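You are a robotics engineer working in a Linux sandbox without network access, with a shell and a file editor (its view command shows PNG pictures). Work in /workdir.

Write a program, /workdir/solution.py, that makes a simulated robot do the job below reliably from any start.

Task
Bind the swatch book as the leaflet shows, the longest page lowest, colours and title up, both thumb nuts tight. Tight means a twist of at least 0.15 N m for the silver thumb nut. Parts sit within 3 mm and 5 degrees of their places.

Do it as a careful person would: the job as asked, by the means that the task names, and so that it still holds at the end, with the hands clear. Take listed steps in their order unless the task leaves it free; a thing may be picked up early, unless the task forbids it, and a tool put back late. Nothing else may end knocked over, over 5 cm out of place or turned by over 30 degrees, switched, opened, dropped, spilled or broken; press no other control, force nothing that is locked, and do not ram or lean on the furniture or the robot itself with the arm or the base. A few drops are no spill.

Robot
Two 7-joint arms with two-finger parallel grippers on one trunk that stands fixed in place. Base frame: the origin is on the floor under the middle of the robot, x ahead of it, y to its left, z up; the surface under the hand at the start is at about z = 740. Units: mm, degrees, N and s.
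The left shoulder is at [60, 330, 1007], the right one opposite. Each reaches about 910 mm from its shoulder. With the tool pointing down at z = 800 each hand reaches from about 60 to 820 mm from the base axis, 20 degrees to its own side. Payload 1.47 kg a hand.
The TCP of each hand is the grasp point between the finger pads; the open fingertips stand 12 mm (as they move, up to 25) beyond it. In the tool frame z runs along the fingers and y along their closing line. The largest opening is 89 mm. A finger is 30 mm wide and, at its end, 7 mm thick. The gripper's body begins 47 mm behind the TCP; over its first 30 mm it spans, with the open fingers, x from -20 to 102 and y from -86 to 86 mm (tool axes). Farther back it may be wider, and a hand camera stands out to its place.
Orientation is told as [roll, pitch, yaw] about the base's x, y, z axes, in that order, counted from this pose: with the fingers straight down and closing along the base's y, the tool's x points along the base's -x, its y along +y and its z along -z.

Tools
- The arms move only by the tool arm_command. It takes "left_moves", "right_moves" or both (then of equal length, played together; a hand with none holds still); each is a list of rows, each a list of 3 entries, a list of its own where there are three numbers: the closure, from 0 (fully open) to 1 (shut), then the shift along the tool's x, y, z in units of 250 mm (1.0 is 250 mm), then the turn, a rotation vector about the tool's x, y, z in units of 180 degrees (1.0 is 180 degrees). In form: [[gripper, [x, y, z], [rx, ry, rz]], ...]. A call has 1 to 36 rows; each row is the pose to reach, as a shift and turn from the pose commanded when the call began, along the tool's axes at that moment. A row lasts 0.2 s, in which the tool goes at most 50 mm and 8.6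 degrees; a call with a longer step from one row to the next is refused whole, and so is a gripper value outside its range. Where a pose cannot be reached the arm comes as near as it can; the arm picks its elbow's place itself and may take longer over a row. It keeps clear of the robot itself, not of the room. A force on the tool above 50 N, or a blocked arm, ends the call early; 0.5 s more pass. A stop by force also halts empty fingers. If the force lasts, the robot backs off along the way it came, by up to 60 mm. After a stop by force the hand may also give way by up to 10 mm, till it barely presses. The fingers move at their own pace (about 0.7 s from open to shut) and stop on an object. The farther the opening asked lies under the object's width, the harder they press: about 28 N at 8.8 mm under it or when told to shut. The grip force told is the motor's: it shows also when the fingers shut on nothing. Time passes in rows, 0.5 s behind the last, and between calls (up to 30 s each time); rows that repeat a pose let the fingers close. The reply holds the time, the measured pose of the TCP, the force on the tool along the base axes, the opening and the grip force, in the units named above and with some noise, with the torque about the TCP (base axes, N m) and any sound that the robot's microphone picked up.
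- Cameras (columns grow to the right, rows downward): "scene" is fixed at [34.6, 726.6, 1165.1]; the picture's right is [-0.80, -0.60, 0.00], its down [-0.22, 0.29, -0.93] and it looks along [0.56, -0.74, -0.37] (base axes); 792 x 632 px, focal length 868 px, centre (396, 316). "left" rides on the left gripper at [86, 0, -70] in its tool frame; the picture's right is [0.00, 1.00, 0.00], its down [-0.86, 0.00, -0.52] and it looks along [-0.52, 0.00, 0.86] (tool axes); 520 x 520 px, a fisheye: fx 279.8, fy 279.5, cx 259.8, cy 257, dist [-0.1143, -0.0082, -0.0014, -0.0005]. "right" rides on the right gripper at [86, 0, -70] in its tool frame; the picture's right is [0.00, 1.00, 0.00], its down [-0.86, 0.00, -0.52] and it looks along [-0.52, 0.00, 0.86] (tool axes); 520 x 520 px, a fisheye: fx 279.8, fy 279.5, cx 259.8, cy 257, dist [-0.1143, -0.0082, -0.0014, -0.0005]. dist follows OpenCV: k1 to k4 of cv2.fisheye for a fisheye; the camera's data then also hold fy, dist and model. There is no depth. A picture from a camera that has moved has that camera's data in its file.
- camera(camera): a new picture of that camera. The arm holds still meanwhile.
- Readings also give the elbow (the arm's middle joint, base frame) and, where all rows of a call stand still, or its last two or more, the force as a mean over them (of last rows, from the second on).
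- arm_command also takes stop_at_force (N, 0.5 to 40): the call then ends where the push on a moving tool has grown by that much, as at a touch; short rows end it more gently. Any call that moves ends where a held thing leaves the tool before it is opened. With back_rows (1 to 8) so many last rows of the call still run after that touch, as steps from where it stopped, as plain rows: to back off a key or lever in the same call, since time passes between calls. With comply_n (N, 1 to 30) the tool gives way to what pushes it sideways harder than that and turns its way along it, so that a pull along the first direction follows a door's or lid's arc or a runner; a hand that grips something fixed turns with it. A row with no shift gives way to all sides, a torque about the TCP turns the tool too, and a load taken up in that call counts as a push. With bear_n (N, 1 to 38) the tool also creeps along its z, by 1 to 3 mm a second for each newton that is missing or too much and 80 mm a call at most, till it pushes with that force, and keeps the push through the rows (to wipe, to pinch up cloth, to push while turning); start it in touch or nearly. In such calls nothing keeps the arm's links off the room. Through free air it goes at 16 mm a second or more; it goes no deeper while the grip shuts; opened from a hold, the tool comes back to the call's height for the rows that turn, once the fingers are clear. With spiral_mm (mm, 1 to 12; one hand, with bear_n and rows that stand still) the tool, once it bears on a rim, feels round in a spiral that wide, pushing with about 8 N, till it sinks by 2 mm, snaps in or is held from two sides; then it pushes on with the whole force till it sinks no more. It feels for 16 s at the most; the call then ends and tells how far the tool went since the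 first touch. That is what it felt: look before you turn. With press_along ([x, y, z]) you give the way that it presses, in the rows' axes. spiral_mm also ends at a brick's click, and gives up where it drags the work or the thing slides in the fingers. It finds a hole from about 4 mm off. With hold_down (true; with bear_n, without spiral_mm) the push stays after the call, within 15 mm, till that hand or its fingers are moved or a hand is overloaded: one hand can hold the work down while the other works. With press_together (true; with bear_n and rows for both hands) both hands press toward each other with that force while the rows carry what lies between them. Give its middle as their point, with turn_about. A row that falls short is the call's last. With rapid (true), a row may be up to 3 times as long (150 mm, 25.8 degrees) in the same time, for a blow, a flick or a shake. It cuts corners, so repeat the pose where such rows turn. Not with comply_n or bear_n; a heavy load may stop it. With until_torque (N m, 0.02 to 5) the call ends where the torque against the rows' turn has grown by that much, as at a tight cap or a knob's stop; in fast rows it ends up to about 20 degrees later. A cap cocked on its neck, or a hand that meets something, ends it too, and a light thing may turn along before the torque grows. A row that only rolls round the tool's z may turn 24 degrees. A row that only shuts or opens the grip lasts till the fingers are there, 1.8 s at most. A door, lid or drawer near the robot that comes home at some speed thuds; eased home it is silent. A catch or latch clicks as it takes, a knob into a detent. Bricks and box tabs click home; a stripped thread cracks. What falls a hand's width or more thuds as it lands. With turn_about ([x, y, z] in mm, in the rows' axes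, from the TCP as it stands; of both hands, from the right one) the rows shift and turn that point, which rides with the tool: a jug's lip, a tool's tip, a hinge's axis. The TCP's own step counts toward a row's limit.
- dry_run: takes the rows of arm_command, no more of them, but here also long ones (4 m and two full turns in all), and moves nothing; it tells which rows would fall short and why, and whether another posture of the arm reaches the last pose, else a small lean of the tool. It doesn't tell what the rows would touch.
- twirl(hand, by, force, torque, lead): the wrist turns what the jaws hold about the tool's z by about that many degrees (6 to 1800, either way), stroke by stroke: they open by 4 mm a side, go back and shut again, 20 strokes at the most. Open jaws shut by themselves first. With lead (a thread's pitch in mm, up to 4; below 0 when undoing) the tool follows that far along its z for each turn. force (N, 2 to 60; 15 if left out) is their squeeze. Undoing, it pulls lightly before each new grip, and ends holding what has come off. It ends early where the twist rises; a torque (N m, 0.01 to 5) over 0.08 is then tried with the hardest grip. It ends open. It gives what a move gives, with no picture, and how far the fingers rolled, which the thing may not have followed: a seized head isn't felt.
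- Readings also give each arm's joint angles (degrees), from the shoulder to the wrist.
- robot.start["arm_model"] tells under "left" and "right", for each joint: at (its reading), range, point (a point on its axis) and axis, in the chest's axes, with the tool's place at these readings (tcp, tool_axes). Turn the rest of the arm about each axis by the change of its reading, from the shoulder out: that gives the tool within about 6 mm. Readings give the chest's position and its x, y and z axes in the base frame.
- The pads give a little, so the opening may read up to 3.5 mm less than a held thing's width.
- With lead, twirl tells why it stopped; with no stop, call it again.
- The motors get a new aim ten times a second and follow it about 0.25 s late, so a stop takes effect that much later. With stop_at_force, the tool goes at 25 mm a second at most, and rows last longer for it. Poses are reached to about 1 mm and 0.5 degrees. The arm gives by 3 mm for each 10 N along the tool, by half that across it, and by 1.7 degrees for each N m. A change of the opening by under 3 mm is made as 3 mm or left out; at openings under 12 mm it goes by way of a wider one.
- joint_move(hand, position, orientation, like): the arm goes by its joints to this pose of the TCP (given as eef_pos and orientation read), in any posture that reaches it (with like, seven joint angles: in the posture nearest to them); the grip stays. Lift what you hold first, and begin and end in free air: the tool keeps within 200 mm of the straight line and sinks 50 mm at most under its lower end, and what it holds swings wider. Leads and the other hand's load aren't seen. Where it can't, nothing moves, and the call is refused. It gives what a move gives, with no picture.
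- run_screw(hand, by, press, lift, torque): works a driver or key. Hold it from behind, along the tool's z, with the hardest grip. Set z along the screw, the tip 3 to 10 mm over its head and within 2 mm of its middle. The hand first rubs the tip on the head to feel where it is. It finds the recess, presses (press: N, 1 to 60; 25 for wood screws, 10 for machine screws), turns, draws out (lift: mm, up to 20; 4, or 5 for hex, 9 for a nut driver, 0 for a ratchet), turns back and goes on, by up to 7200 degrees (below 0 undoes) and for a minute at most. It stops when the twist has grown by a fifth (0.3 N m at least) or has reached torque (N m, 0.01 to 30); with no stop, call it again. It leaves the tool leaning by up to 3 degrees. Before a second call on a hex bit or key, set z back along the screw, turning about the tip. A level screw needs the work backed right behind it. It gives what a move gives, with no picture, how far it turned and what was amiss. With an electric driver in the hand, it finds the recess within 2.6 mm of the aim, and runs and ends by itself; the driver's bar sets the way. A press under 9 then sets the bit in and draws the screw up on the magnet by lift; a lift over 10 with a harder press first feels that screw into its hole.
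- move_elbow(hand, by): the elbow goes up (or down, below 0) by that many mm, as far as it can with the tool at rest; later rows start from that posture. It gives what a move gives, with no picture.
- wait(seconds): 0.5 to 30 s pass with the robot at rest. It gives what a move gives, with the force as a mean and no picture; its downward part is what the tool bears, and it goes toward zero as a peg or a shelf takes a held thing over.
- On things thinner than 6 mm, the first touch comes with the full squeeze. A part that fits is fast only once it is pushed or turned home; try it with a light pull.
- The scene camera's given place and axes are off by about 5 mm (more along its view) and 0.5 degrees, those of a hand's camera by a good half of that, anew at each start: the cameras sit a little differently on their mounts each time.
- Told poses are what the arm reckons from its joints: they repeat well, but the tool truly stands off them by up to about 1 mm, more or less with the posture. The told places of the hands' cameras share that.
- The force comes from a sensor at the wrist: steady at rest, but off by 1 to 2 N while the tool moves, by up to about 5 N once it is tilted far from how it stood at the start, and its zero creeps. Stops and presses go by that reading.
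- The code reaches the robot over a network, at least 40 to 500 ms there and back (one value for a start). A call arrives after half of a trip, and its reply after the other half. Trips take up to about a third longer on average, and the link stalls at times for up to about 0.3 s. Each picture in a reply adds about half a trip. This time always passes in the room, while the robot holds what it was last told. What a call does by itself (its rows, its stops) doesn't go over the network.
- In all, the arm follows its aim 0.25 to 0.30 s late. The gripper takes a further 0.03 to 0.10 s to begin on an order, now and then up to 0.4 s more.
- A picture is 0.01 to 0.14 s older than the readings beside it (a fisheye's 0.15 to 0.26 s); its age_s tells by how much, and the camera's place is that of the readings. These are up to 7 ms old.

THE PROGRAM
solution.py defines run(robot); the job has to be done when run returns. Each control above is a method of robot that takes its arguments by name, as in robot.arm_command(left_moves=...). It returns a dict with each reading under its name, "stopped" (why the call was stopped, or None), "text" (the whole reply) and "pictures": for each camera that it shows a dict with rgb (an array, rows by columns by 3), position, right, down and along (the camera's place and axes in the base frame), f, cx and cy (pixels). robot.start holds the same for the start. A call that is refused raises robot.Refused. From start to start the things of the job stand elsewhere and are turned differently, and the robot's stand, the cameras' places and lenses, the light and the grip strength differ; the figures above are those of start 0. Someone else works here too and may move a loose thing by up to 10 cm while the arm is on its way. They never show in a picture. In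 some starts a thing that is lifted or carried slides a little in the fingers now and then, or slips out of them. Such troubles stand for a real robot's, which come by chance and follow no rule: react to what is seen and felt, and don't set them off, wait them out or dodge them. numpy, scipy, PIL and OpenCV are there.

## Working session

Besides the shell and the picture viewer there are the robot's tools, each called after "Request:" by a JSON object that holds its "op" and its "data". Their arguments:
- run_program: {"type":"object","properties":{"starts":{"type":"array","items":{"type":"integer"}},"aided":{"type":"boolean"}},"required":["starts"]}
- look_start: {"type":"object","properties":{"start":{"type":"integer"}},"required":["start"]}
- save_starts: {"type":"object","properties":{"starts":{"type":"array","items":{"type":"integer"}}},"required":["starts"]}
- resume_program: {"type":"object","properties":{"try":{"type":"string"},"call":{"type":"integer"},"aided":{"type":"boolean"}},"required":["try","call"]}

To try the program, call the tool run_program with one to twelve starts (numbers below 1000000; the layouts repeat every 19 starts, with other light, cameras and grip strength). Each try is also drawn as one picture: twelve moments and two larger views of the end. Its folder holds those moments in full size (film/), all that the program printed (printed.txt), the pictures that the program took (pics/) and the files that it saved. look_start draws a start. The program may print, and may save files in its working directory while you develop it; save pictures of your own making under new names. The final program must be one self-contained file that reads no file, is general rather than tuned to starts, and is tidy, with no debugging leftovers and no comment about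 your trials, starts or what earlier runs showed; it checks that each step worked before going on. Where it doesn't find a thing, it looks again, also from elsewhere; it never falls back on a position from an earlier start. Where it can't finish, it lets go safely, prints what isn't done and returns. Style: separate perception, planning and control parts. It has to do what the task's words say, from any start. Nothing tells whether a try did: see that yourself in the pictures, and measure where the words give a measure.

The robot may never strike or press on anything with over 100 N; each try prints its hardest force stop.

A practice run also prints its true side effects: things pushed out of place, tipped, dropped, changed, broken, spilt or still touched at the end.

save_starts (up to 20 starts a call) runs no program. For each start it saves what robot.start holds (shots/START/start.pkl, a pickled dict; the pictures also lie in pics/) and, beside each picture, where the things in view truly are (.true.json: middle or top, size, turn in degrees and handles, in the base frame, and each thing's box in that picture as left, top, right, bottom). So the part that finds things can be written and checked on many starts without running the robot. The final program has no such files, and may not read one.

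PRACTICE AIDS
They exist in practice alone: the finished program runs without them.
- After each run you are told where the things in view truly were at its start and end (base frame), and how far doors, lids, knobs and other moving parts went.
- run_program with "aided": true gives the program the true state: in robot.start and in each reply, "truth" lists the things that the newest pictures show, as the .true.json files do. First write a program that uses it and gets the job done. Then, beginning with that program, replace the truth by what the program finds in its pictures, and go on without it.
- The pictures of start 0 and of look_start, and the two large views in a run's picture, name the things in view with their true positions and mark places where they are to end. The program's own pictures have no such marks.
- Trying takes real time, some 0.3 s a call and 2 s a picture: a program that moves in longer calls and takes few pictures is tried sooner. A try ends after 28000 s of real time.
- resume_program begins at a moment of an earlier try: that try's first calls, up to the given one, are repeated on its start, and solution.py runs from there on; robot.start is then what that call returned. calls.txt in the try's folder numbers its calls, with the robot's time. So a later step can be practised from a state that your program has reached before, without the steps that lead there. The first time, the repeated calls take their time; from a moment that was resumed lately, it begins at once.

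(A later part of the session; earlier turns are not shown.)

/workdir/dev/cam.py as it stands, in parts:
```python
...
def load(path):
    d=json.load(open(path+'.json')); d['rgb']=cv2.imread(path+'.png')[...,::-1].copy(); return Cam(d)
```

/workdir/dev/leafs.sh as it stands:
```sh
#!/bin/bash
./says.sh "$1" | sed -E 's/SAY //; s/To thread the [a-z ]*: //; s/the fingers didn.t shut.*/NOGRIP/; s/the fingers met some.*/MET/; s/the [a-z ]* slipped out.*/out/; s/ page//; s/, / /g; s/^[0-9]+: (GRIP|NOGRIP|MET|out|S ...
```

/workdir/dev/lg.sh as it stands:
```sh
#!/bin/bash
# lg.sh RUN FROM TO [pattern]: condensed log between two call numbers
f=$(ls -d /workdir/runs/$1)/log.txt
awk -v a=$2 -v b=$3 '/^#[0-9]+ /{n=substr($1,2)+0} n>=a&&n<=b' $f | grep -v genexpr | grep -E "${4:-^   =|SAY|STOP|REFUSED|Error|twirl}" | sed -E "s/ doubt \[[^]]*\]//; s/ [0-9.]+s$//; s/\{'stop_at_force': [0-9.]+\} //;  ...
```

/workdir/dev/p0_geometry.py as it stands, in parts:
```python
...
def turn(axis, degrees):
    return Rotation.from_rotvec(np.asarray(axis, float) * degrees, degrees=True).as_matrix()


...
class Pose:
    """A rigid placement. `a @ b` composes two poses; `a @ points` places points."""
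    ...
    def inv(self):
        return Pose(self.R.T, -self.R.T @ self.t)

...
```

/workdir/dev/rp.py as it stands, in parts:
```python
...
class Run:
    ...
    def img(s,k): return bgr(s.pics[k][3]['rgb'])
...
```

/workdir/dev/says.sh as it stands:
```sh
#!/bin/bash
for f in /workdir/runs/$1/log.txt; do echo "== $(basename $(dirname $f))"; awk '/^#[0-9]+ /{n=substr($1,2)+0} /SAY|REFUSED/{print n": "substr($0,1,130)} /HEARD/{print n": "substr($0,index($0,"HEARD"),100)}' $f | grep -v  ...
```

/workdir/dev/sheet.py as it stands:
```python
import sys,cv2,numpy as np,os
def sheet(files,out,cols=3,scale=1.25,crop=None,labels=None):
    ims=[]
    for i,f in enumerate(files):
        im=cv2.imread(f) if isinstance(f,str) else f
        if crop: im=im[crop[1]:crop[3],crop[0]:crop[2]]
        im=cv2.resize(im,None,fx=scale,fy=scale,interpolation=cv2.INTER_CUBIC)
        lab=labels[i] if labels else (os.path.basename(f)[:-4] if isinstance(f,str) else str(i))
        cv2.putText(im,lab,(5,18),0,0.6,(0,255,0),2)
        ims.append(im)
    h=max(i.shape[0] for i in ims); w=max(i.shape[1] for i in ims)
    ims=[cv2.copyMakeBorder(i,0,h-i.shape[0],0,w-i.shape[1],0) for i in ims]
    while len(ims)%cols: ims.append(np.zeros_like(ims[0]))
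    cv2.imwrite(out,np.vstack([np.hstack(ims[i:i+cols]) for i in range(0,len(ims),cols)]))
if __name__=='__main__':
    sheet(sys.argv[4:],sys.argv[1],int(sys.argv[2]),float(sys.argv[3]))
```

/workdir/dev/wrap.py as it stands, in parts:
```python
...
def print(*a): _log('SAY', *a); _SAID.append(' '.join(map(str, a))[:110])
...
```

Request:
{"op": "run_program", "data": {"starts": [5,7,11,12,15,16,20], "aided": true}}

```text
start 5: the program ran to its end; ended at 893 s after 581 calls; force stops 0; side effects: none; picture: runs/026_start5/film.png
truly, at the start (base frame, mm): blue swatch page middle [579.0, 269.0, 760.0], turned -81.0 degrees; teal swatch page middle [477.0, -148.0, 760.0], turned -86.0 degrees; orange swatch page middle [566.0, -136.0, 760.0], turned -82.0 degrees; pink swatch page middle [490.0, 257.0, 760.0], turned -85.0 degrees; black book cover middle [645.0, -126.0, 761.0], turned -84.0 degrees; silver thumb nut middle [411.0, 135.0, 755.0], turned 150.0 degrees; silver thumb nut middle [366.0, 211.0, 755.0], turned 165.0 degrees; swatch book back middle [542.0, 62.0, 763.0], turned -83.0 degrees; grey project board middle [535.0, 61.0, 749.0], turned -83.0 degrees
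truly, at the end (base frame, mm): blue swatch page middle [550.0, 61.0, 755.0], turned -86.0 degrees; teal swatch page middle [554.0, 62.0, 758.0], turned -86.0 degrees; orange swatch page middle [559.0, 62.0, 761.0], turned -85.0 degrees; pink swatch page middle [499.0, 123.0, 754.0], turned -88.0 degrees; black book cover middle [645.0, -126.0, 761.0], turned -84.0 degrees; silver thumb nut middle [453.0, 78.0, 755.0], turned 155.0 degrees; silver thumb nut middle [366.0, 211.0, 755.0], turned 165.0 degrees
Not done: thread the pink page; thread t [581 calls, 892.8 s, real 1429]

start 7: the program ran to its end; ended at 776 s after 462 calls; force stops 16, the hardest at 186 N; side effects: none; picture: runs/026_start7/film.png
truly, at the start (base frame, mm): blue swatch page middle [534.0, 173.0, 760.0], turned -92.0 degrees; teal swatch page middle [348.0, -214.0, 760.0], turned -97.0 degrees; orange swatch page middle [438.0, -221.0, 760.0], turned -93.0 degrees; pink swatch page middle [444.0, 180.0, 760.0], turned -96.0 degrees; black book cover middle [518.0, -227.0, 761.0], turned -95.0 degrees; silver thumb nut middle [310.0, 245.0, 750.0], turned 119.0 degrees; silver thumb nut middle [308.0, -29.0, 755.0], turned -154.0 degrees; swatch book back middle [455.0, -21.0, 763.0], turned -94.0 degrees; grey project board middle [448.0, -21.0, 749.0], turned -94.0 degrees; swatch book leaflet middle [732.0, -78.0, 873.0], turned -96.0 degrees
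truly, at the end (base frame, mm): blue swatch page middle [461.0, -24.0, 755.0], turned -96.0 degrees; teal swatch page middle [466.0, -24.0, 758.0], turned -96.0 degrees; orange swatch page middle [470.0, -24.0, 761.0], turned -96.0 degrees; pink swatch page middle [521.0, -17.0, 749.0], turned -95.0 degrees; black book cover middle [518.0, -227.0, 761.0], turned -95.0 degrees; silver thumb nut middle [310.0, 245.0, 750.0], turned 119.0 degrees; silver thumb nut middle [308.0, -29.0, 755.0], turned -154.0 degrees
Not done: thread the pink page; thread t [462 calls, 775.8 s, real 1163]

start 11: the program ran to its end; ended at 1188 s after 696 calls; force stops 0; side effects: none; picture: runs/026_start11/film.png
truly, at the start (base frame, mm): blue swatch page middle [716.0, 106.0, 760.0], turned -98.0 degrees; teal swatch page middle [496.0, -262.0, 760.0], turned -103.0 degrees; orange swatch page middle [584.0, -277.0, 760.0], turned -99.0 degrees; pink swatch page middle [628.0, 121.0, 760.0], turned -102.0 degrees; black book cover middle [663.0, -291.0, 761.0], turned -101.0 degrees; silver thumb nut middle [509.0, 9.0, 755.0], turned -111.0 degrees; silver thumb nut middle [756.0, -12.0, 755.0], turned 108.0 degrees; swatch book back middle [620.0, -81.0, 763.0], turned -100.0 degrees; grey project board middle [613.0, -79.0, 749.0], turned -100.0 degrees
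truly, at the end (base frame, mm): blue swatch page middle [633.0, -82.0, 755.0], turned -99.0 degrees; teal swatch page middle [637.0, -83.0, 758.0], turned -99.0 degrees; orange swatch page middle [640.0, -83.0, 761.0], turned -99.0 degrees; pink swatch page middle [644.0, -84.0, 764.0], turned -99.0 degrees; black book cover middle [648.0, -85.0, 768.0], turned -99.0 degrees; silver thumb nut middle [509.0, 9.0, 755.0], turned -111.0 degrees; silver thumb nut middle [756.0, -12.0, 755.0], turned 108.0 degrees; beech feed block middle [707.0, 697.0, 765.0], turned -97.0 degrees; black hand wheel middle [817.0, 663.0, 782.0], turned -110.0 degrees; black bearing clamp middle [701.0, 779.0, 748.0], turned -96.0 degrees; silver bearing block middle [709.0, 829.0, 759.0], turned -99.0 degrees
The swatch book is bound. [696 calls, 1187.6 s, real 1858]

start 12: the program ran to its end; ended at 707 s after 479 calls; force stops 0; side effects: none; picture: runs/026_start12/film.png
truly, at the start (base frame, mm): blue swatch page middle [582.0, 337.0, 760.0], turned -77.0 degrees; teal swatch page middle [507.0, -85.0, 760.0], turned -82.0 degrees; orange swatch page middle [595.0, -68.0, 760.0], turned -78.0 degrees; pink swatch page middle [494.0, 320.0, 760.0], turned -81.0 degrees; black book cover middle [673.0, -52.0, 761.0], turned -80.0 degrees; silver thumb nut middle [395.0, 110.0, 751.0], turned 129.0 degrees; silver thumb nut middle [644.0, 367.0, 755.0], turned 20.0 degrees; swatch book back middle [558.0, 129.0, 763.0], turned -79.0 degrees; grey project board middle [552.0, 128.0, 749.0], turned -79.0 degrees
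truly, at the end (base frame, mm): blue swatch page middle [567.0, 130.0, 755.0], turned -79.0 degrees; teal swatch page middle [623.0, 129.0, 753.0], turned -79.0 degrees; orange swatch page middle [595.0, -68.0, 760.0], turned -78.0 degrees; pink swatch page middle [494.0, 320.0, 760.0], turned -81.0 degrees; black book cover middle [673.0, -52.0, 761.0], turned -80.0 degrees; silver thumb nut middle [395.0, 110.0, 750.0], turned 130.0 degrees; silver thumb nut middle [644.0, 367.0, 755.0], turned 20.0 degrees; swatch book back middle [562.0, 128.0, 763.0], turned -79.0 degrees; grey project board middle [552.0, 128.0, 749.0], turned -79.0 degrees; cream t-shirt middle [771.0, -786.0, 770.0], its own corners (two of the hem, then the upper outer ends) [[722.0, -813.0, 741.0], [722.0, -749.0, 741.0], [735.0, -696.0, 741.0], [818.0, -795.0, 741.0]], the middle of its top edge [750.0, -738.0, 773.0], 22% lying open
Not done: thread the teal page; thread t [479 calls, 707.4 s, real 1093]

start 15: the program ran to its end; ended at 1259 s after 775 calls; force stops 0; side effects: none; picture: runs/026_start15/film.png
truly, at the start (base frame, mm): blue swatch page middle [524.0, 214.0, 760.0], turned -86.0 degrees; teal swatch page middle [383.0, -191.0, 760.0], turned -91.0 degrees; orange swatch page middle [473.0, -188.0, 760.0], turned -87.0 degrees; pink swatch page middle [434.0, 211.0, 760.0], turned -90.0 degrees; black book cover middle [553.0, -185.0, 761.0], turned -89.0 degrees; silver thumb nut middle [372.0, 290.0, 755.0], turned 37.0 degrees; silver thumb nut middle [388.0, 71.0, 755.0], turned 26.0 degrees; swatch book back middle [467.0, 12.0, 763.0], turned -88.0 degrees; grey project board middle [461.0, 12.0, 749.0], turned -88.0 degrees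; swatch book leaflet middle [750.0, 34.0, 873.0], turned -87.0 degrees
truly, at the end (base frame, mm): blue swatch page middle [477.0, 12.0, 755.0], turned -89.0 degrees; teal swatch page middle [481.0, 12.0, 758.0], turned -89.0 degrees; orange swatch page middle [484.0, 13.0, 761.0], turned -89.0 degrees; pink swatch page middle [488.0, 12.0, 764.0], turned -89.0 degrees; black book cover middle [522.0, 1.0, 750.0], turned -89.0 degrees; silver thumb nut middle [372.0, 290.0, 755.0], turned 37.0 degrees; silver thumb nut middle [388.0, 71.0, 755.0], turned 26.0 degrees; black hand wheel middle [510.0, 780.0, 782.0], turned -99.0 degrees; beech feed block middle [394.0, 791.0, 765.0], turned -85.0 degrees; parts rest middle [506.0, 870.0, 751.0], turned -88.0 degrees; black bearing clamp middle [371.0, 871.0, 748.0], turned -85.0 degrees; white bed plate middle [528.0, 896.0, 765.0], turned 2.0 degrees
Not done: thread the cover; tighten the  [775 calls, 1258.9 s, real 2006]

start 16: the program ran to its end; ended at 726 s after 436 calls; force stops 0; side effects: none; picture: runs/026_start16/film.png
truly, at the start (base frame, mm): blue swatch page middle [637.0, 293.0, 760.0], turned -76.0 degrees; teal swatch page middle [570.0, -131.0, 760.0], turned -81.0 degrees; orange swatch page middle [658.0, -112.0, 760.0], turned -77.0 degrees; pink swatch page middle [549.0, 273.0, 760.0], turned -80.0 degrees; black book cover middle [736.0, -95.0, 761.0], turned -79.0 degrees; silver thumb nut middle [687.0, 172.0, 755.0], turned 173.0 degrees; silver thumb nut middle [565.0, -16.0, 755.0], turned 160.0 degrees; swatch book back middle [617.0, 84.0, 763.0], turned -78.0 degrees; grey project board middle [611.0, 82.0, 749.0], turned -78.0 degrees
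truly, at the end (base frame, mm): blue swatch page middle [621.0, 85.0, 755.0], turned -78.0 degrees; teal swatch page middle [582.0, -4.0, 753.0], turned -67.0 degrees; orange swatch page middle [664.0, -107.0, 760.0], turned -85.0 degrees; pink swatch page middle [549.0, 273.0, 760.0], turned -80.0 degrees; black book cover middle [736.0, -95.0, 761.0], turned -79.0 degrees; silver thumb nut middle [536.0, 0.0, 760.0], turned 2.0 degrees; black hand wheel middle [522.0, 847.0, 782.0], turned -88.0 degrees; beech feed block middle [406.0, 837.0, 765.0], turned -75.0 degrees
Not done: thread the teal page; thread t [436 calls, 725.7 s, real 1122]

start 20: the program ran to its end; ended at 1382 s after 709 calls; force stops 0; side effects: none; picture: runs/026_start20/film.png
truly, at the start (base frame, mm): blue swatch page middle [646.0, 297.0, 760.0], turned -75.0 degrees; teal swatch page middle [582.0, -128.0, 760.0], turned -80.0 degrees; orange swatch page middle [670.0, -108.0, 760.0], turned -76.0 degrees; pink swatch page middle [558.0, 277.0, 760.0], turned -79.0 degrees; black book cover middle [748.0, -90.0, 761.0], turned -78.0 degrees; silver thumb nut middle [682.0, 185.0, 755.0], turned -13.0 degrees; silver thumb nut middle [518.0, 216.0, 755.0], turned -160.0 degrees; swatch book back middle [628.0, 88.0, 763.0], turned -77.0 degrees; grey project board middle [621.0, 86.0, 749.0], turned -77.0 degrees
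truly, at the end (base frame, mm): blue swatch page middle [631.0, 88.0, 755.0], turned -77.0 degrees; teal swatch page middle [635.0, 89.0, 758.0], turned -77.0 degrees; orange swatch page middle [639.0, 90.0, 761.0], turned -77.0 degrees; pink swatch page middle [642.0, 91.0, 764.0], turned -77.0 degrees; black book cover middle [646.0, 92.0, 768.0], turned -77.0 degrees; silver thumb nut middle [682.0, 185.0, 755.0], turned -13.0 degrees; silver thumb nut middle [518.0, 216.0, 755.0], turned -160.0 degrees
The swatch book is bound. [709 calls, 1381.8 s, real 2137]
```

```bash
cd /workdir/dev; ./leafs.sh '026*'
```

```text
026_start11
  blue|92 [-111 32 17] y2 r-1 p10 err [1 0 0] 0|GRIP 18 0 10
  blue|120 [-33 50 1] y-14 r-5 p1 err [1 0 0] -1|GRIP 62 0 5
  teal|187 [13 1 18] y-1 r29 p0 err [0 1 -1] -1|GRIP 0 20 9|NOGRIP|206 [12 0 18] y-1 r29 p-0 err [0 0 0] 1|GRIP -18 20 9
  teal|242 [130 -53 6] y-3 r-12 p-3 err [0 1 0] 0|GRIP -18 0 12|NOGRIP|261 [131 -53 6] y-3 r-12 p-2 err [0 1 0] 0|GRIP 18 0 12|MET|281 [131 -53 6] y-3 r-12 p-2 err [0 0 0] 0|SHOVE|306 [131 -42 5] y-0 r15 p1 err [1 0 0] -0|GRIP -18 10 5|358 [196 -1 8] y0 r-0 p0 err [0 0 0] 0|GRIP 0 0 0
  orange|379 [11 2 18] y0 r30 p0 err [0 1 -1] 1|GRIP 0 20 10|out|398 [11 2 18] y0 r29 p0 err [0 0 0] 0|GRIP 0 20 9
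  orange|435 [23 5 19] y0 r31 p0 err [0 1 0] 0|GRIP 75 0 31
  pink|500 [-12 6 20] y-0 r32 p0 err [0 0 -1] 1|GRIP 0 20 12
  pink|542 [100 -17 11] y-0 r10 p0 err [0 0 0] 0|GRIP 0 0 10
  cover|592 [136 49 4] y-1 r32 p-0 err [0 0 0] 1|GRIP 0 0 32|NOGRIP|612 [136 50 4] y-1 r29 p0 err [0 0 0] -2|GRIP -18 20 9|NOGRIP|632 [136 52 5] y-2 r37 p0 err [0 0 0] 1|SHOVE|648 [135 46 -1] y-6 r-1 p-0 err [0 1 0] 1|GRIP -18 1 0
  cover|670 [12 -14 12] y-1 r23 p-0 err [0 0 -1] 1|GRIP 0 0 23
026_start12
  blue|94 [-181 60 7] y3 r-1 p-0 err [0 0 -1] 1|GRIP -18 1 0
  blue|115 [-102 30 18] y3 r-1 p10 err [0 0 -1] 0|GRIP 0 0 10
  teal|164 [12 30 15] y-0 r-59 p-0 err [-1 0 -2] 0|SHOVE|183 [12 49 3] y0 r-14 p0 err [0 0 -1] 1|GRIP 0 10 4|MET|199 [12 49 2] y0 r-14 p-0 err [0 0 -2] 1|GRIP -18 10 4|MET|215 [13 49 3] y0 r-14 p0 err [0 -1 -1] 1|SHOVE|241 [13 59 0] y0 r-8 p-0 err [-1 -1 -2] 1|GRIP 0 0 8|NOGRIP|259 [13 59 -1] y0 r-8 p-0 err [-1 -1 -2] 1|GRIP -18 0 8|NOGRIP|279 [13 60 0] y0 r-8 p-0 err [0 0 -1] 1|SHOVE|313 [13 61 0] y0 r-8 p-0 err [0 0 -1] 1|GRIP 0 0 8|NOGRIP|331 [14 62 0] y0 r-8 p-0 err [1 -1 -1] 1|GRIP -18 0 8|NOGRIP|354 [13 61 0] y0 r-8 p-0 err [-1 -1 -1] 1|SHOVE|387 [13 62 0] y0 r-8 p-0 err [0 -1 -2] 1|GRIP 0 0 8|NOGRIP|410 [13 63 0] y0 r-8 p-0 err [0 -1 -1] 1|GRIP -18 0 8|NOGRIP|428 [14 63 0] y0 r-8 p-0 err [0 -1 -2] 1|SHOVE|461 [14 63 0] y0 r-8 p-0 err [0 -1 -1] 1|GRIP 0 0 8|NOGRIP|479: Not done: thread the teal; thread the orange page; thread the pin
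026_start15
  blue
  blue|108 [-22 3 18] y0 r33 p-0 err [0 0 0] 0|GRIP 0 0 33|MET|124 [-21 2 18] y0 r32 p-0 err [0 0 1] 0|GRIP -75 20 12
  teal|192 [20 -4 16] y0 r27 p0 err [0 0 0] 1|GRIP 0 20 7
  teal|234 [21 22 27] y-1 r-0 p0 err [0 1 0] 0|GRIP 0 0 0
  orange|280 [121 4 15] y1 r-0 p-10 err [0 0 0] 0|GRIP 0 0 10
  orange|302 [103 6 18] y-1 r-0 p-10 err [0 0 -1] 0|GRIP 0 0 10
  pink|350 [-110 -23 11] y-3 r7 p-0 err [0 0 0] 0|GRIP 0 0 7
  pink|373 [-11 -18 9] y-0 r19 p-0 err [0 0 1] -1|GRIP 18 0 19
  cover|431 [12 45 6] y-0 r-48 p0 err [0 1 0] 1|SHOVE|445 [13 47 1] y-1 r-18 p1 err [0 0 1] 4|GRIP 0 20 2|MET|460 [13 47 1] y-1 r-17 p0 err [0 0 0] 3|GRIP 0 10 27|NOGRIP|480 [13 48 1] y-1 r-18 p0 err [0 0 0] 3|SHOVE|508 [13 48 1] y-1 r-17 p0 err [0 0 0] 2|GRIP 0 20 3|MET|525 [13 48 1] y-1 r-17 p0 err [0 0 0] 2|GRIP 0 10 27|NOGRIP|543 [13 48 1] y-0 r-17 p0 err [0 0 0] 2|SHOVE|562 [13 48 1] y-1 r-20 p1 err [0 0 1] 6|GRIP 0 20 1|MET|582 [13 48 1] y-0 r-17 p0 err [0 0 0] 3|GRIP 0 10 27|NOGRIP|601 [13 48 1] y-0 r-18 p0 err [0 0 1] 4|SHOVE|620 [13 48 1] y-0 r-19 p1 err [0 0 1] 5|GRIP 0 20 1|MET|636 [13 48 1] y-0 r-17 p0 err [0 0 1] 3|GRIP 0 10 27|NOGRIP|654 [13 48 2] y-0 r-16 p1 err [0 0 1] 2|SHOVE|673 [13 48 1] y-0 r-19 p1 err [0 0 1] 5|GRIP 0 20 1|MET|688 [13 48 1] y-0 r-17 p0 err [0 0 0] 3|GRIP 0 10 27|NOGRIP|707 [13 48 1] y-0 r-16 p0 err [0 -1 0] 2|SHOVE|726 [13 48 0] y-0 r-17 p0 err [0 0 0] 3|GRIP 0 20 3|MET|743 [13 48 1] y-0 r-16 p0 err [0 0 0] 2|GRIP 0 10 26|NOGRIP|761 [13 49 -2] y-0 r-6 p0 err [0 0 1] 6|SHOVE|775: Not done: thread the cover; tighten the left thumb nut; tighten t
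026_start16
  blue|92 [-180 57 7] y2 r-1 p-0 err [0 1 0] 1|GRIP -18 1 0
  blue|114 [-154 46 7] y2 r-1 p-0 err [0 0 0] 1|GRIP 0 1 0
  teal|175 [201 -70 9] y-3 r0 p0 err [1 0 1] 0|GRIP 0 0 0
  teal|196 [79 -42 7] y1 r19 p0 err [0 1 1] 0|GRIP -62 10 9|NOGRIP|219 [79 -45 6] y1 r18 p0 err [0 1 1] 0|GRIP -75 10 8|NOGRIP|238 [79 -47 6] y3 r15 p1 err [0 1 1] 1|SHOVE|261 [80 -53 6] y8 r12 p2 err [0 1 1] -0|GRIP -62 0 12|NOGRIP|281 [76 -44 6] y13 r8 p3 err [0 0 1] 0|GRIP 62 10 4|MET|297 [76 -44 5] y13 r8 p3 err [0 1 0] -1|SHOVE|330 [78 -52 2] y11 r8 p0 err [0 1 1] 0|GRIP -62 0 8|NOGRIP|348 [78 -53 2] y11 r8 p0 err [0 0 1] 0|GRIP -75 0 8|NOGRIP|366 [78 -52 2] y10 r8 p0 err [0 1 1] 0|SHOVE|398 [78 -53 1] y10 r8 p0 err [0 0 0] 0|GRIP -62 0 8|NOGRIP|421 [78 -54 2] y11 r8 p0 err [0 1 1] 0|GRIP -75 0 8|NOGRIP|436: Not done: thread the teal; thread the orange page; thread the pin
026_start20
  blue|98 [-153 48 8] y3 r-1 p3 err [-1 0 0] -0|GRIP 0 0 3|out|117 [-153 44 8] y2 r-1 p3 err [0 0 0] -0|GRIP -62 0 3
  blue|153 [-122 29 14] y2 r6 p11 err [0 0 1] -0|GRIP 18 0 13
  teal|202 [12 -21 6] y-3 r-1 p-0 err [-1 0 0] 1|GRIP 0 1 0
  teal|224 [-1 -14 6] y-1 r-0 p0 err [0 0 1] 0|GRIP 0 0 0
  orange|278 [161 6 8] y-1 r-1 p-8 err [0 0 1] 0|GRIP -62 0 8
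  orange|319 [74 6 17] y5 r23 p-9 err [0 0 0] -1|GRIP -75 0 25
  pink|387 [-32 -6 11] y0 r-0 p-0 err [-1 0 1] 1|GRIP -75 1 0
  pink|436 [-50 -3 11] y-9 r-0 p-0 err [0 0 1] 0|GRIP -62 0 0|466: the book isn't where it was
  cover|572 [-83 -27 12] y72 r-0 p10 err [0 -1 1] 0|GRIP -18 25 27|NOGRIP|596 [-85 -26 11] y71 r1 p10 err [0 0 0] 1|GRIP 0 12 15
  cover|640 [13 0 16] y-0 r1 p0 err [0 0 0] 1|GRIP 0 9 10
026_start5
  blue|90 [-136 39 8] y2 r-0 p-3 err [0 0 0] 0|GRIP 18 0 3
  blue|112 [-80 23 22] y2 r14 p14 err [0 0 0] -1|GRIP 0 10 14
  teal|178 [89 -58 4] y7 r2 p5 err [0 1 0] 0|GRIP 18 0 5
  teal|199 [69 -40 6] y5 r12 p3 err [-1 1 1] 0|GRIP 18 0 12
  orange|247 [13 11 22] y-0 r40 p-0 err [0 0 0] -0|SHOVE|264 [12 -4 9] y-0 r-1 p-0 err [0 0 0] 1|GRIP 0 1 0
  orange|287 [-12 -6 10] y0 r-2 p-0 err [0 0 1] 2|GRIP 0 2 0
  pink|336 [-71 -16 10] y-0 r20 p-0 err [0 0 1] -0|GRIP -18 0 20
  pink|367 [-66 -31 4] y-6 r18 p-1 err [0 0 0] -1|GRIP 0 0 18|NOGRIP|388 [-66 -33 3] y-6 r16 p-1 err [-1 0 0] -2|GRIP -18 0 16|NOGRIP|406 [-66 -35 2] y-6 r16 p-0 err [-1 0 0] -2|SHOVE|435 [-66 -35 2] y-6 r16 p-0 err [0 1 0] -2|GRIP 0 0 16|NOGRIP|453 [-66 -34 3] y-6 r16 p-1 err [0 0 0] -1|GRIP -18 0 16|NOGRIP|472 [-66 -36 2] y-5 r15 p-0 err [0 0 1] -1|SHOVE|501 [-66 -36 2] y-5 r15 p-0 err [0 0 1] -1|GRIP 0 0 15|NOGRIP|520 [-66 -35 2] y-6 r15 p-0 err [0 0 1] -1|GRIP 18 0 15|NOGRIP|539 [-66 -36 2] y-5 r15 p-0 err [-1 0 1] -1|SHOVE|568 [-66 -35 2] y-5 r15 p-0 err [-1 1 1] -1|GRIP -18 0 15|NOGRIP|581: Not done: thread the pink; thread the cover; tighten the left thu
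026_start7
  blue|88 [-63 1 20] y1 r26 p-3 err [0 0 0] 1|GRIP 0 20 7
  blue|125 [-182 64 8] y2 r-1 p0 err [0 0 1] 1|GRIP -18 1 0
  teal|175 [111 -35 5] y2 r24 p0 err [0 0 -1] 1|GRIP 0 20 4
  teal|213 [178 -81 7] y4 r0 p0 err [0 1 -1] 0|GRIP 18 0 0
  orange|262 [129 5 8] y4 r0 p-1 err [0 0 -1] -0|GRIP -18 1 0
  orange|285 [12 21 27] y1 r1 p0 err [0 1 -1] 1|GRIP 0 1 0
  pink|340 [-50 -17 11] y1 r20 p0 err [1 0 0] -1|GRIP -62 20 0
  pink|382: the right arm was stopped in row 8 (right hand): the force on the|387: the right arm was stopped in row 6 (right hand): the force on the|392: the right arm was stopped in row 6 (right hand): the force on the|397: the right arm was stopped in row 6 (right hand): the force on the|402: the right arm was stopped in row 6 (right hand): the force on the|407: the right arm was stopped in row 6 (right hand): the force on the|412: the right arm was stopped in row 6 (right hand): the force on the|417: the right arm was stopped in row 6 (right hand): the force on the|422: the right arm was stopped in row 6 (right hand): the force on the|427: the right arm was stopped in row 6 (right hand): the force on the|432: the right arm was stopped in row 6 (right hand): the force on the|437: the right arm was stopped in row 6 (right hand): the force on the|442: the right arm was stopped in row 6 (right hand): the force on the|447: the right arm was stopped in row 6 (right hand): the force on the|452: the right arm was stopped in row 6 (right hand): the force on the|457: the right arm was stopped in row 6 (right hand): the force on the|462: Not done: thread the pink; thread the cover; tighten the left thu
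```

```bash
cd /workdir/dev; W=230 ./lg.sh 026_start7 372 383 '.' | sed -E 's/<[a-z_0-9<]* pos/ pos/'; grep -m1 "SAY To thread the pink page: the right arm" ../runs/026_start7/log.txt | cut -c1-500; echo; W=150 ./lg.sh 026_start12 243 248 '.' | sed -E 's/ J \[[^]]*\]//; s/<[a-z_0-9<]* pos/ pos/';  W=150 ./lg.sh 026_start12 282 298 '.' | sed -E 's/ J \[[^]]*\]//; s/<[a-z_0-9<]* pos/ pos/'
```

```text
#372 t569 l 7 move pos [492.0 498.5 956.8] rpy [0.0 -0.2 131.3] w 24.8 F [0.3 -0.2 -0.4] J [-7 0 -13 119 0 61 -69]
#373 t571 r 7 look_from pos [444.7 -8.3 810.4] rpy [0.1 0.0 -95.8] w 88.8 F [0.2 0.1 -0.1] J [25 19 15 120 -7 40 -38]
#374 t573 r 1 look pos [444.4 -7.7 810.9] rpy [0.1 0.1 -95.9] w 88.8 F [0.4 0.2 0.1] J [25 19 15 120 -7 40 -38]
#375 PIC 48 right look<look_from<look_over<locate<locate_leaf<locate2
#376 t574 r 2 look_from pos [524.6 -17.2 810.5] rpy [-0.4 -0.1 -95.8] w 88.8 F [0.5 0.5 0.4] J [22 29 13 105 -8 46 -44]
#377 t575 r 1 look pos [524.6 -17.2 810.9] rpy [-0.2 -0.1 -95.8] w 88.8 F [0.2 0.2 -0.1] J [22 28 13 105 -8 46 -44]
#378 PIC 49 right look<look_from<look_over<locate<locate_leaf<locate2
   = best_plate_fit<locate pink page None
#379 t579 r 4 look_from pos [493.0 8.1 941.0] rpy [0.0 0.1 -113.3] w 88.8 F [0.3 0.2 -0.1] J [26 16 13 100 -4 63 -25]
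#380 t580 r 1 look pos [493.4 8.3 941.3] rpy [0.0 0.1 -113.2] w 88.8 F [0.2 0.0 -0.1] J [26 16 13 100 -4 63 -25]
#381 PIC 50 right look<look_from<search<locate<locate_leaf<locate2
   = search_plate<search pink page [651.3 -230.5 775.3] yaw 87.7 tilt 43.4 out 0.85 marks 0.12 n 143
#382 t587 r 8 look_from pos [653.0 -182.5 861.8] rpy [0.8 0.1 -96.0] w 88.8 F [-4.3 -0.6 2.5] J [9 32 6 90 -4 56 -67]  STOP stopped in row 8: the force on the tool passed its limit at 66 N (the reading
SAY To thread the pink page: the right arm was stopped in row 8: the force on the tool passed its limit at 66 N (the readings are from after the stop); the commanded pose is now the measured one
#383 t590 r 10 move pos [491.4 -498.6 957.6] rpy [-0.3 -0.1 -131.3] w 88.8 F [0.2 0.1 -0.2] J [-11 0 -9 118 0 61 -70]
SAY To thread the pink page: the right arm was stopped in row 8 (right hand): the force on the tool passed its limit at 66 N (the readings are from after the stop); the commanded pose is now the measured one

#243 t355 l 2 take pos [624.0 129.0 818.4] rpy [7.6 -0.1 101.6] w 59.2 F [-0.4 0.3 -0.8]
#244 t356 l 3 take pos [623.2 129.6 790.7] rpy [7.7 -0.1 101.6] w 59.2 F [-0.6 0.2 -0.3]
#245 t359 l 16 feel pos [621.3 128.9 772.6] rpy [7.7 -0.1 101.6] w 59.6 F [-0.3 -0.1 0.3] STOP sto
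#246 t360 l 1 take pos [621.1 128.8 773.4] rpy [7.7 -0.1 101.6] w 59.2 F [-0.5 0.0 -0.6]
#247 t361 l 1 set_jaws pos [622.6 128.5 776.4] rpy [7.4 0.0 101.6] w 41.6 F [0.1 -0.4 3.5]
#248 t362 l 1 set_jaws pos [620.9 129.0 773.9] rpy [7.6 -0.5 101.6] w 59.6 F [-0.7 -0.3 -0.3]
SAY To thread the teal page: the fingers didn't shut on the teal page
#282 t418 l 2 shove pos [586.5 121.8 817.1] rpy [7.9 0.2 101.5] w 0.0 F [-0.7 -0.1 -0.4]
#283 t419 l 3 shove pos [586.9 121.0 795.2] rpy [7.9 0.1 101.4] w 0.0 F [-0.6 0.1 -0.2]
#284 t422 l 17 feel pos [587.1 121.1 780.6] rpy [7.9 0.1 101.4] w 0.0 F [-0.8 -0.1 0.7] STOP stopped
#285 t423 l 1 shove pos [586.9 121.0 781.5] rpy [7.9 0.1 101.4] w 0.0 F [-0.8 -0.1 0.0]
#286 t425 l 7 feel pos [597.1 123.8 781.7] rpy [7.9 0.1 101.5] w 0.0 F [-1.2 0.2 -0.2]
#287 t427 l 4 feel pos [597.2 123.3 780.4] rpy [7.9 0.1 101.5] w 0.0 F [-0.4 0.0 0.1] STOP stopped i
#288 t427 l 1 shove pos [596.2 122.8 781.1] rpy [7.9 0.1 101.4] w 0.0 F [-0.6 0.0 -0.4]
#289 t429 l 7 feel pos [607.0 125.1 781.5] rpy [7.9 0.2 101.5] w 0.0 F [-0.8 -0.1 -0.2]
#290 t431 l 4 feel pos [607.2 124.7 778.9] rpy [7.9 0.2 101.5] w 0.0 F [-0.4 -0.1 0.4] STOP stopped 
#291 t432 l 1 shove pos [606.4 126.0 779.9] rpy [8.0 0.1 101.4] w 0.0 F [-0.8 -0.1 -0.4]
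#292 t434 l 7 feel pos [616.5 126.9 780.3] rpy [7.9 0.1 101.4] w 0.0 F [-0.8 -0.5 -0.2]
#293 t435 l 4 feel pos [616.9 127.2 778.0] rpy [7.9 0.2 101.4] w 0.0 F [-0.2 -0.2 0.2] STOP stopped 
#294 t436 l 1 shove pos [616.6 127.2 778.8] rpy [7.9 0.1 101.4] w 0.0 F [-0.8 -0.2 -0.2]
#295 t438 l 7 feel pos [626.1 128.8 778.8] rpy [7.9 0.2 101.4] w 0.0 F [-0.7 -0.3 0.0]
#296 t439 l 1 shove pos [622.7 128.4 778.9] rpy [7.9 0.1 101.4] w 0.0 F [-0.8 -0.2 -0.2]
#297 t440 l 4 move pos [622.2 127.7 817.1] rpy [7.9 0.2 101.5] w 0.0 F [-1.0 0.0 0.4]
#298 t441 l 2 look_from pos [609.6 126.4 816.1] rpy [-0.1 0.0 101.4] w 88.9 F [-0.8 0.3 -0.3]
```

```bash
cd /workdir/dev; cat > b.py <<'E'
from rp import *
import json
r=Run('026_start7')
sheet([r.img(49),r.img(50),cv2.resize(cv2.imread(sorted(glob.glob(r.dir+'/film/*'))[0]),(652,520))],'/workdir/v1.png',3,0.9)
done={}
for f in sorted(glob.glob('/workdir/shots/*/pics/*.true.json')):
    s=int(f.split('/')[3])%19; T=json.load(open(f)); T=T if isinstance(T,list) else T.get('things',T)
    for t in T:
        for k in ('leaflet','project board'):
            if k in t['name']: done.setdefault(s,{})[k]=t
for s,d in sorted(done.items()):
    if len(d)==2:
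        if 'x' not in globals(): x=print(d['leaflet'])
        b,l=d['project board'],d['leaflet']; g=lambda t:t.get('turn',t.get('yaw'))
        print(s,(Pose(turn(Z,g(b)),b['centre']).inv()@np.array(l['centre'],float)).round(),g(l)-g(b),l['size'],end='; ')
E
python b.py
```

```text
{'name': 'swatch book leaflet', 'centre': [848.0, 92.0, 873.0], 'size': [420.0, 193.0, 265.0], 'yaw': -82.0, 'tilt': 0, 'foot_top_z': [740.0, 1005.0], 'box': [377, 165, 735, 432]}
0 [ 14. 280. 124.] 0.0 [420.0, 193.0, 265.0]; 3 [-38. 287. 124.] -2.0 [420.0, 193.0, 265.0]; 4 [-29. 294. 124.] -2.0 [420.0, 193.0, 265.0]; 5 [ 83. 272. 124.] 3.0 [420.0, 193.0, 265.0]; 7 [ 37. 287. 124.] -2.0 [420.0, 193.0, 265.0]; 9 [-10. 286. 124.] 0.0 [420.0, 193.0, 265.0]; 10 [-32. 269. 124.] -1.0 [420.0, 193.0, 265.0]; 11 [ 17. 270. 124.] 1.0 [420.0, 193.0, 265.0]; 12 [  3. 267. 124.] 1.0 [420.0, 193.0, 265.0]; 13 [-69. 295. 124.] 0.0 [420.0, 193.0, 265.0]; 14 [-26. 273. 124.] 3.0 [420.0, 193.0, 265.0]; 15 [-12. 290. 124.] 1.0 [420.0, 193.0, 265.0]; 
```

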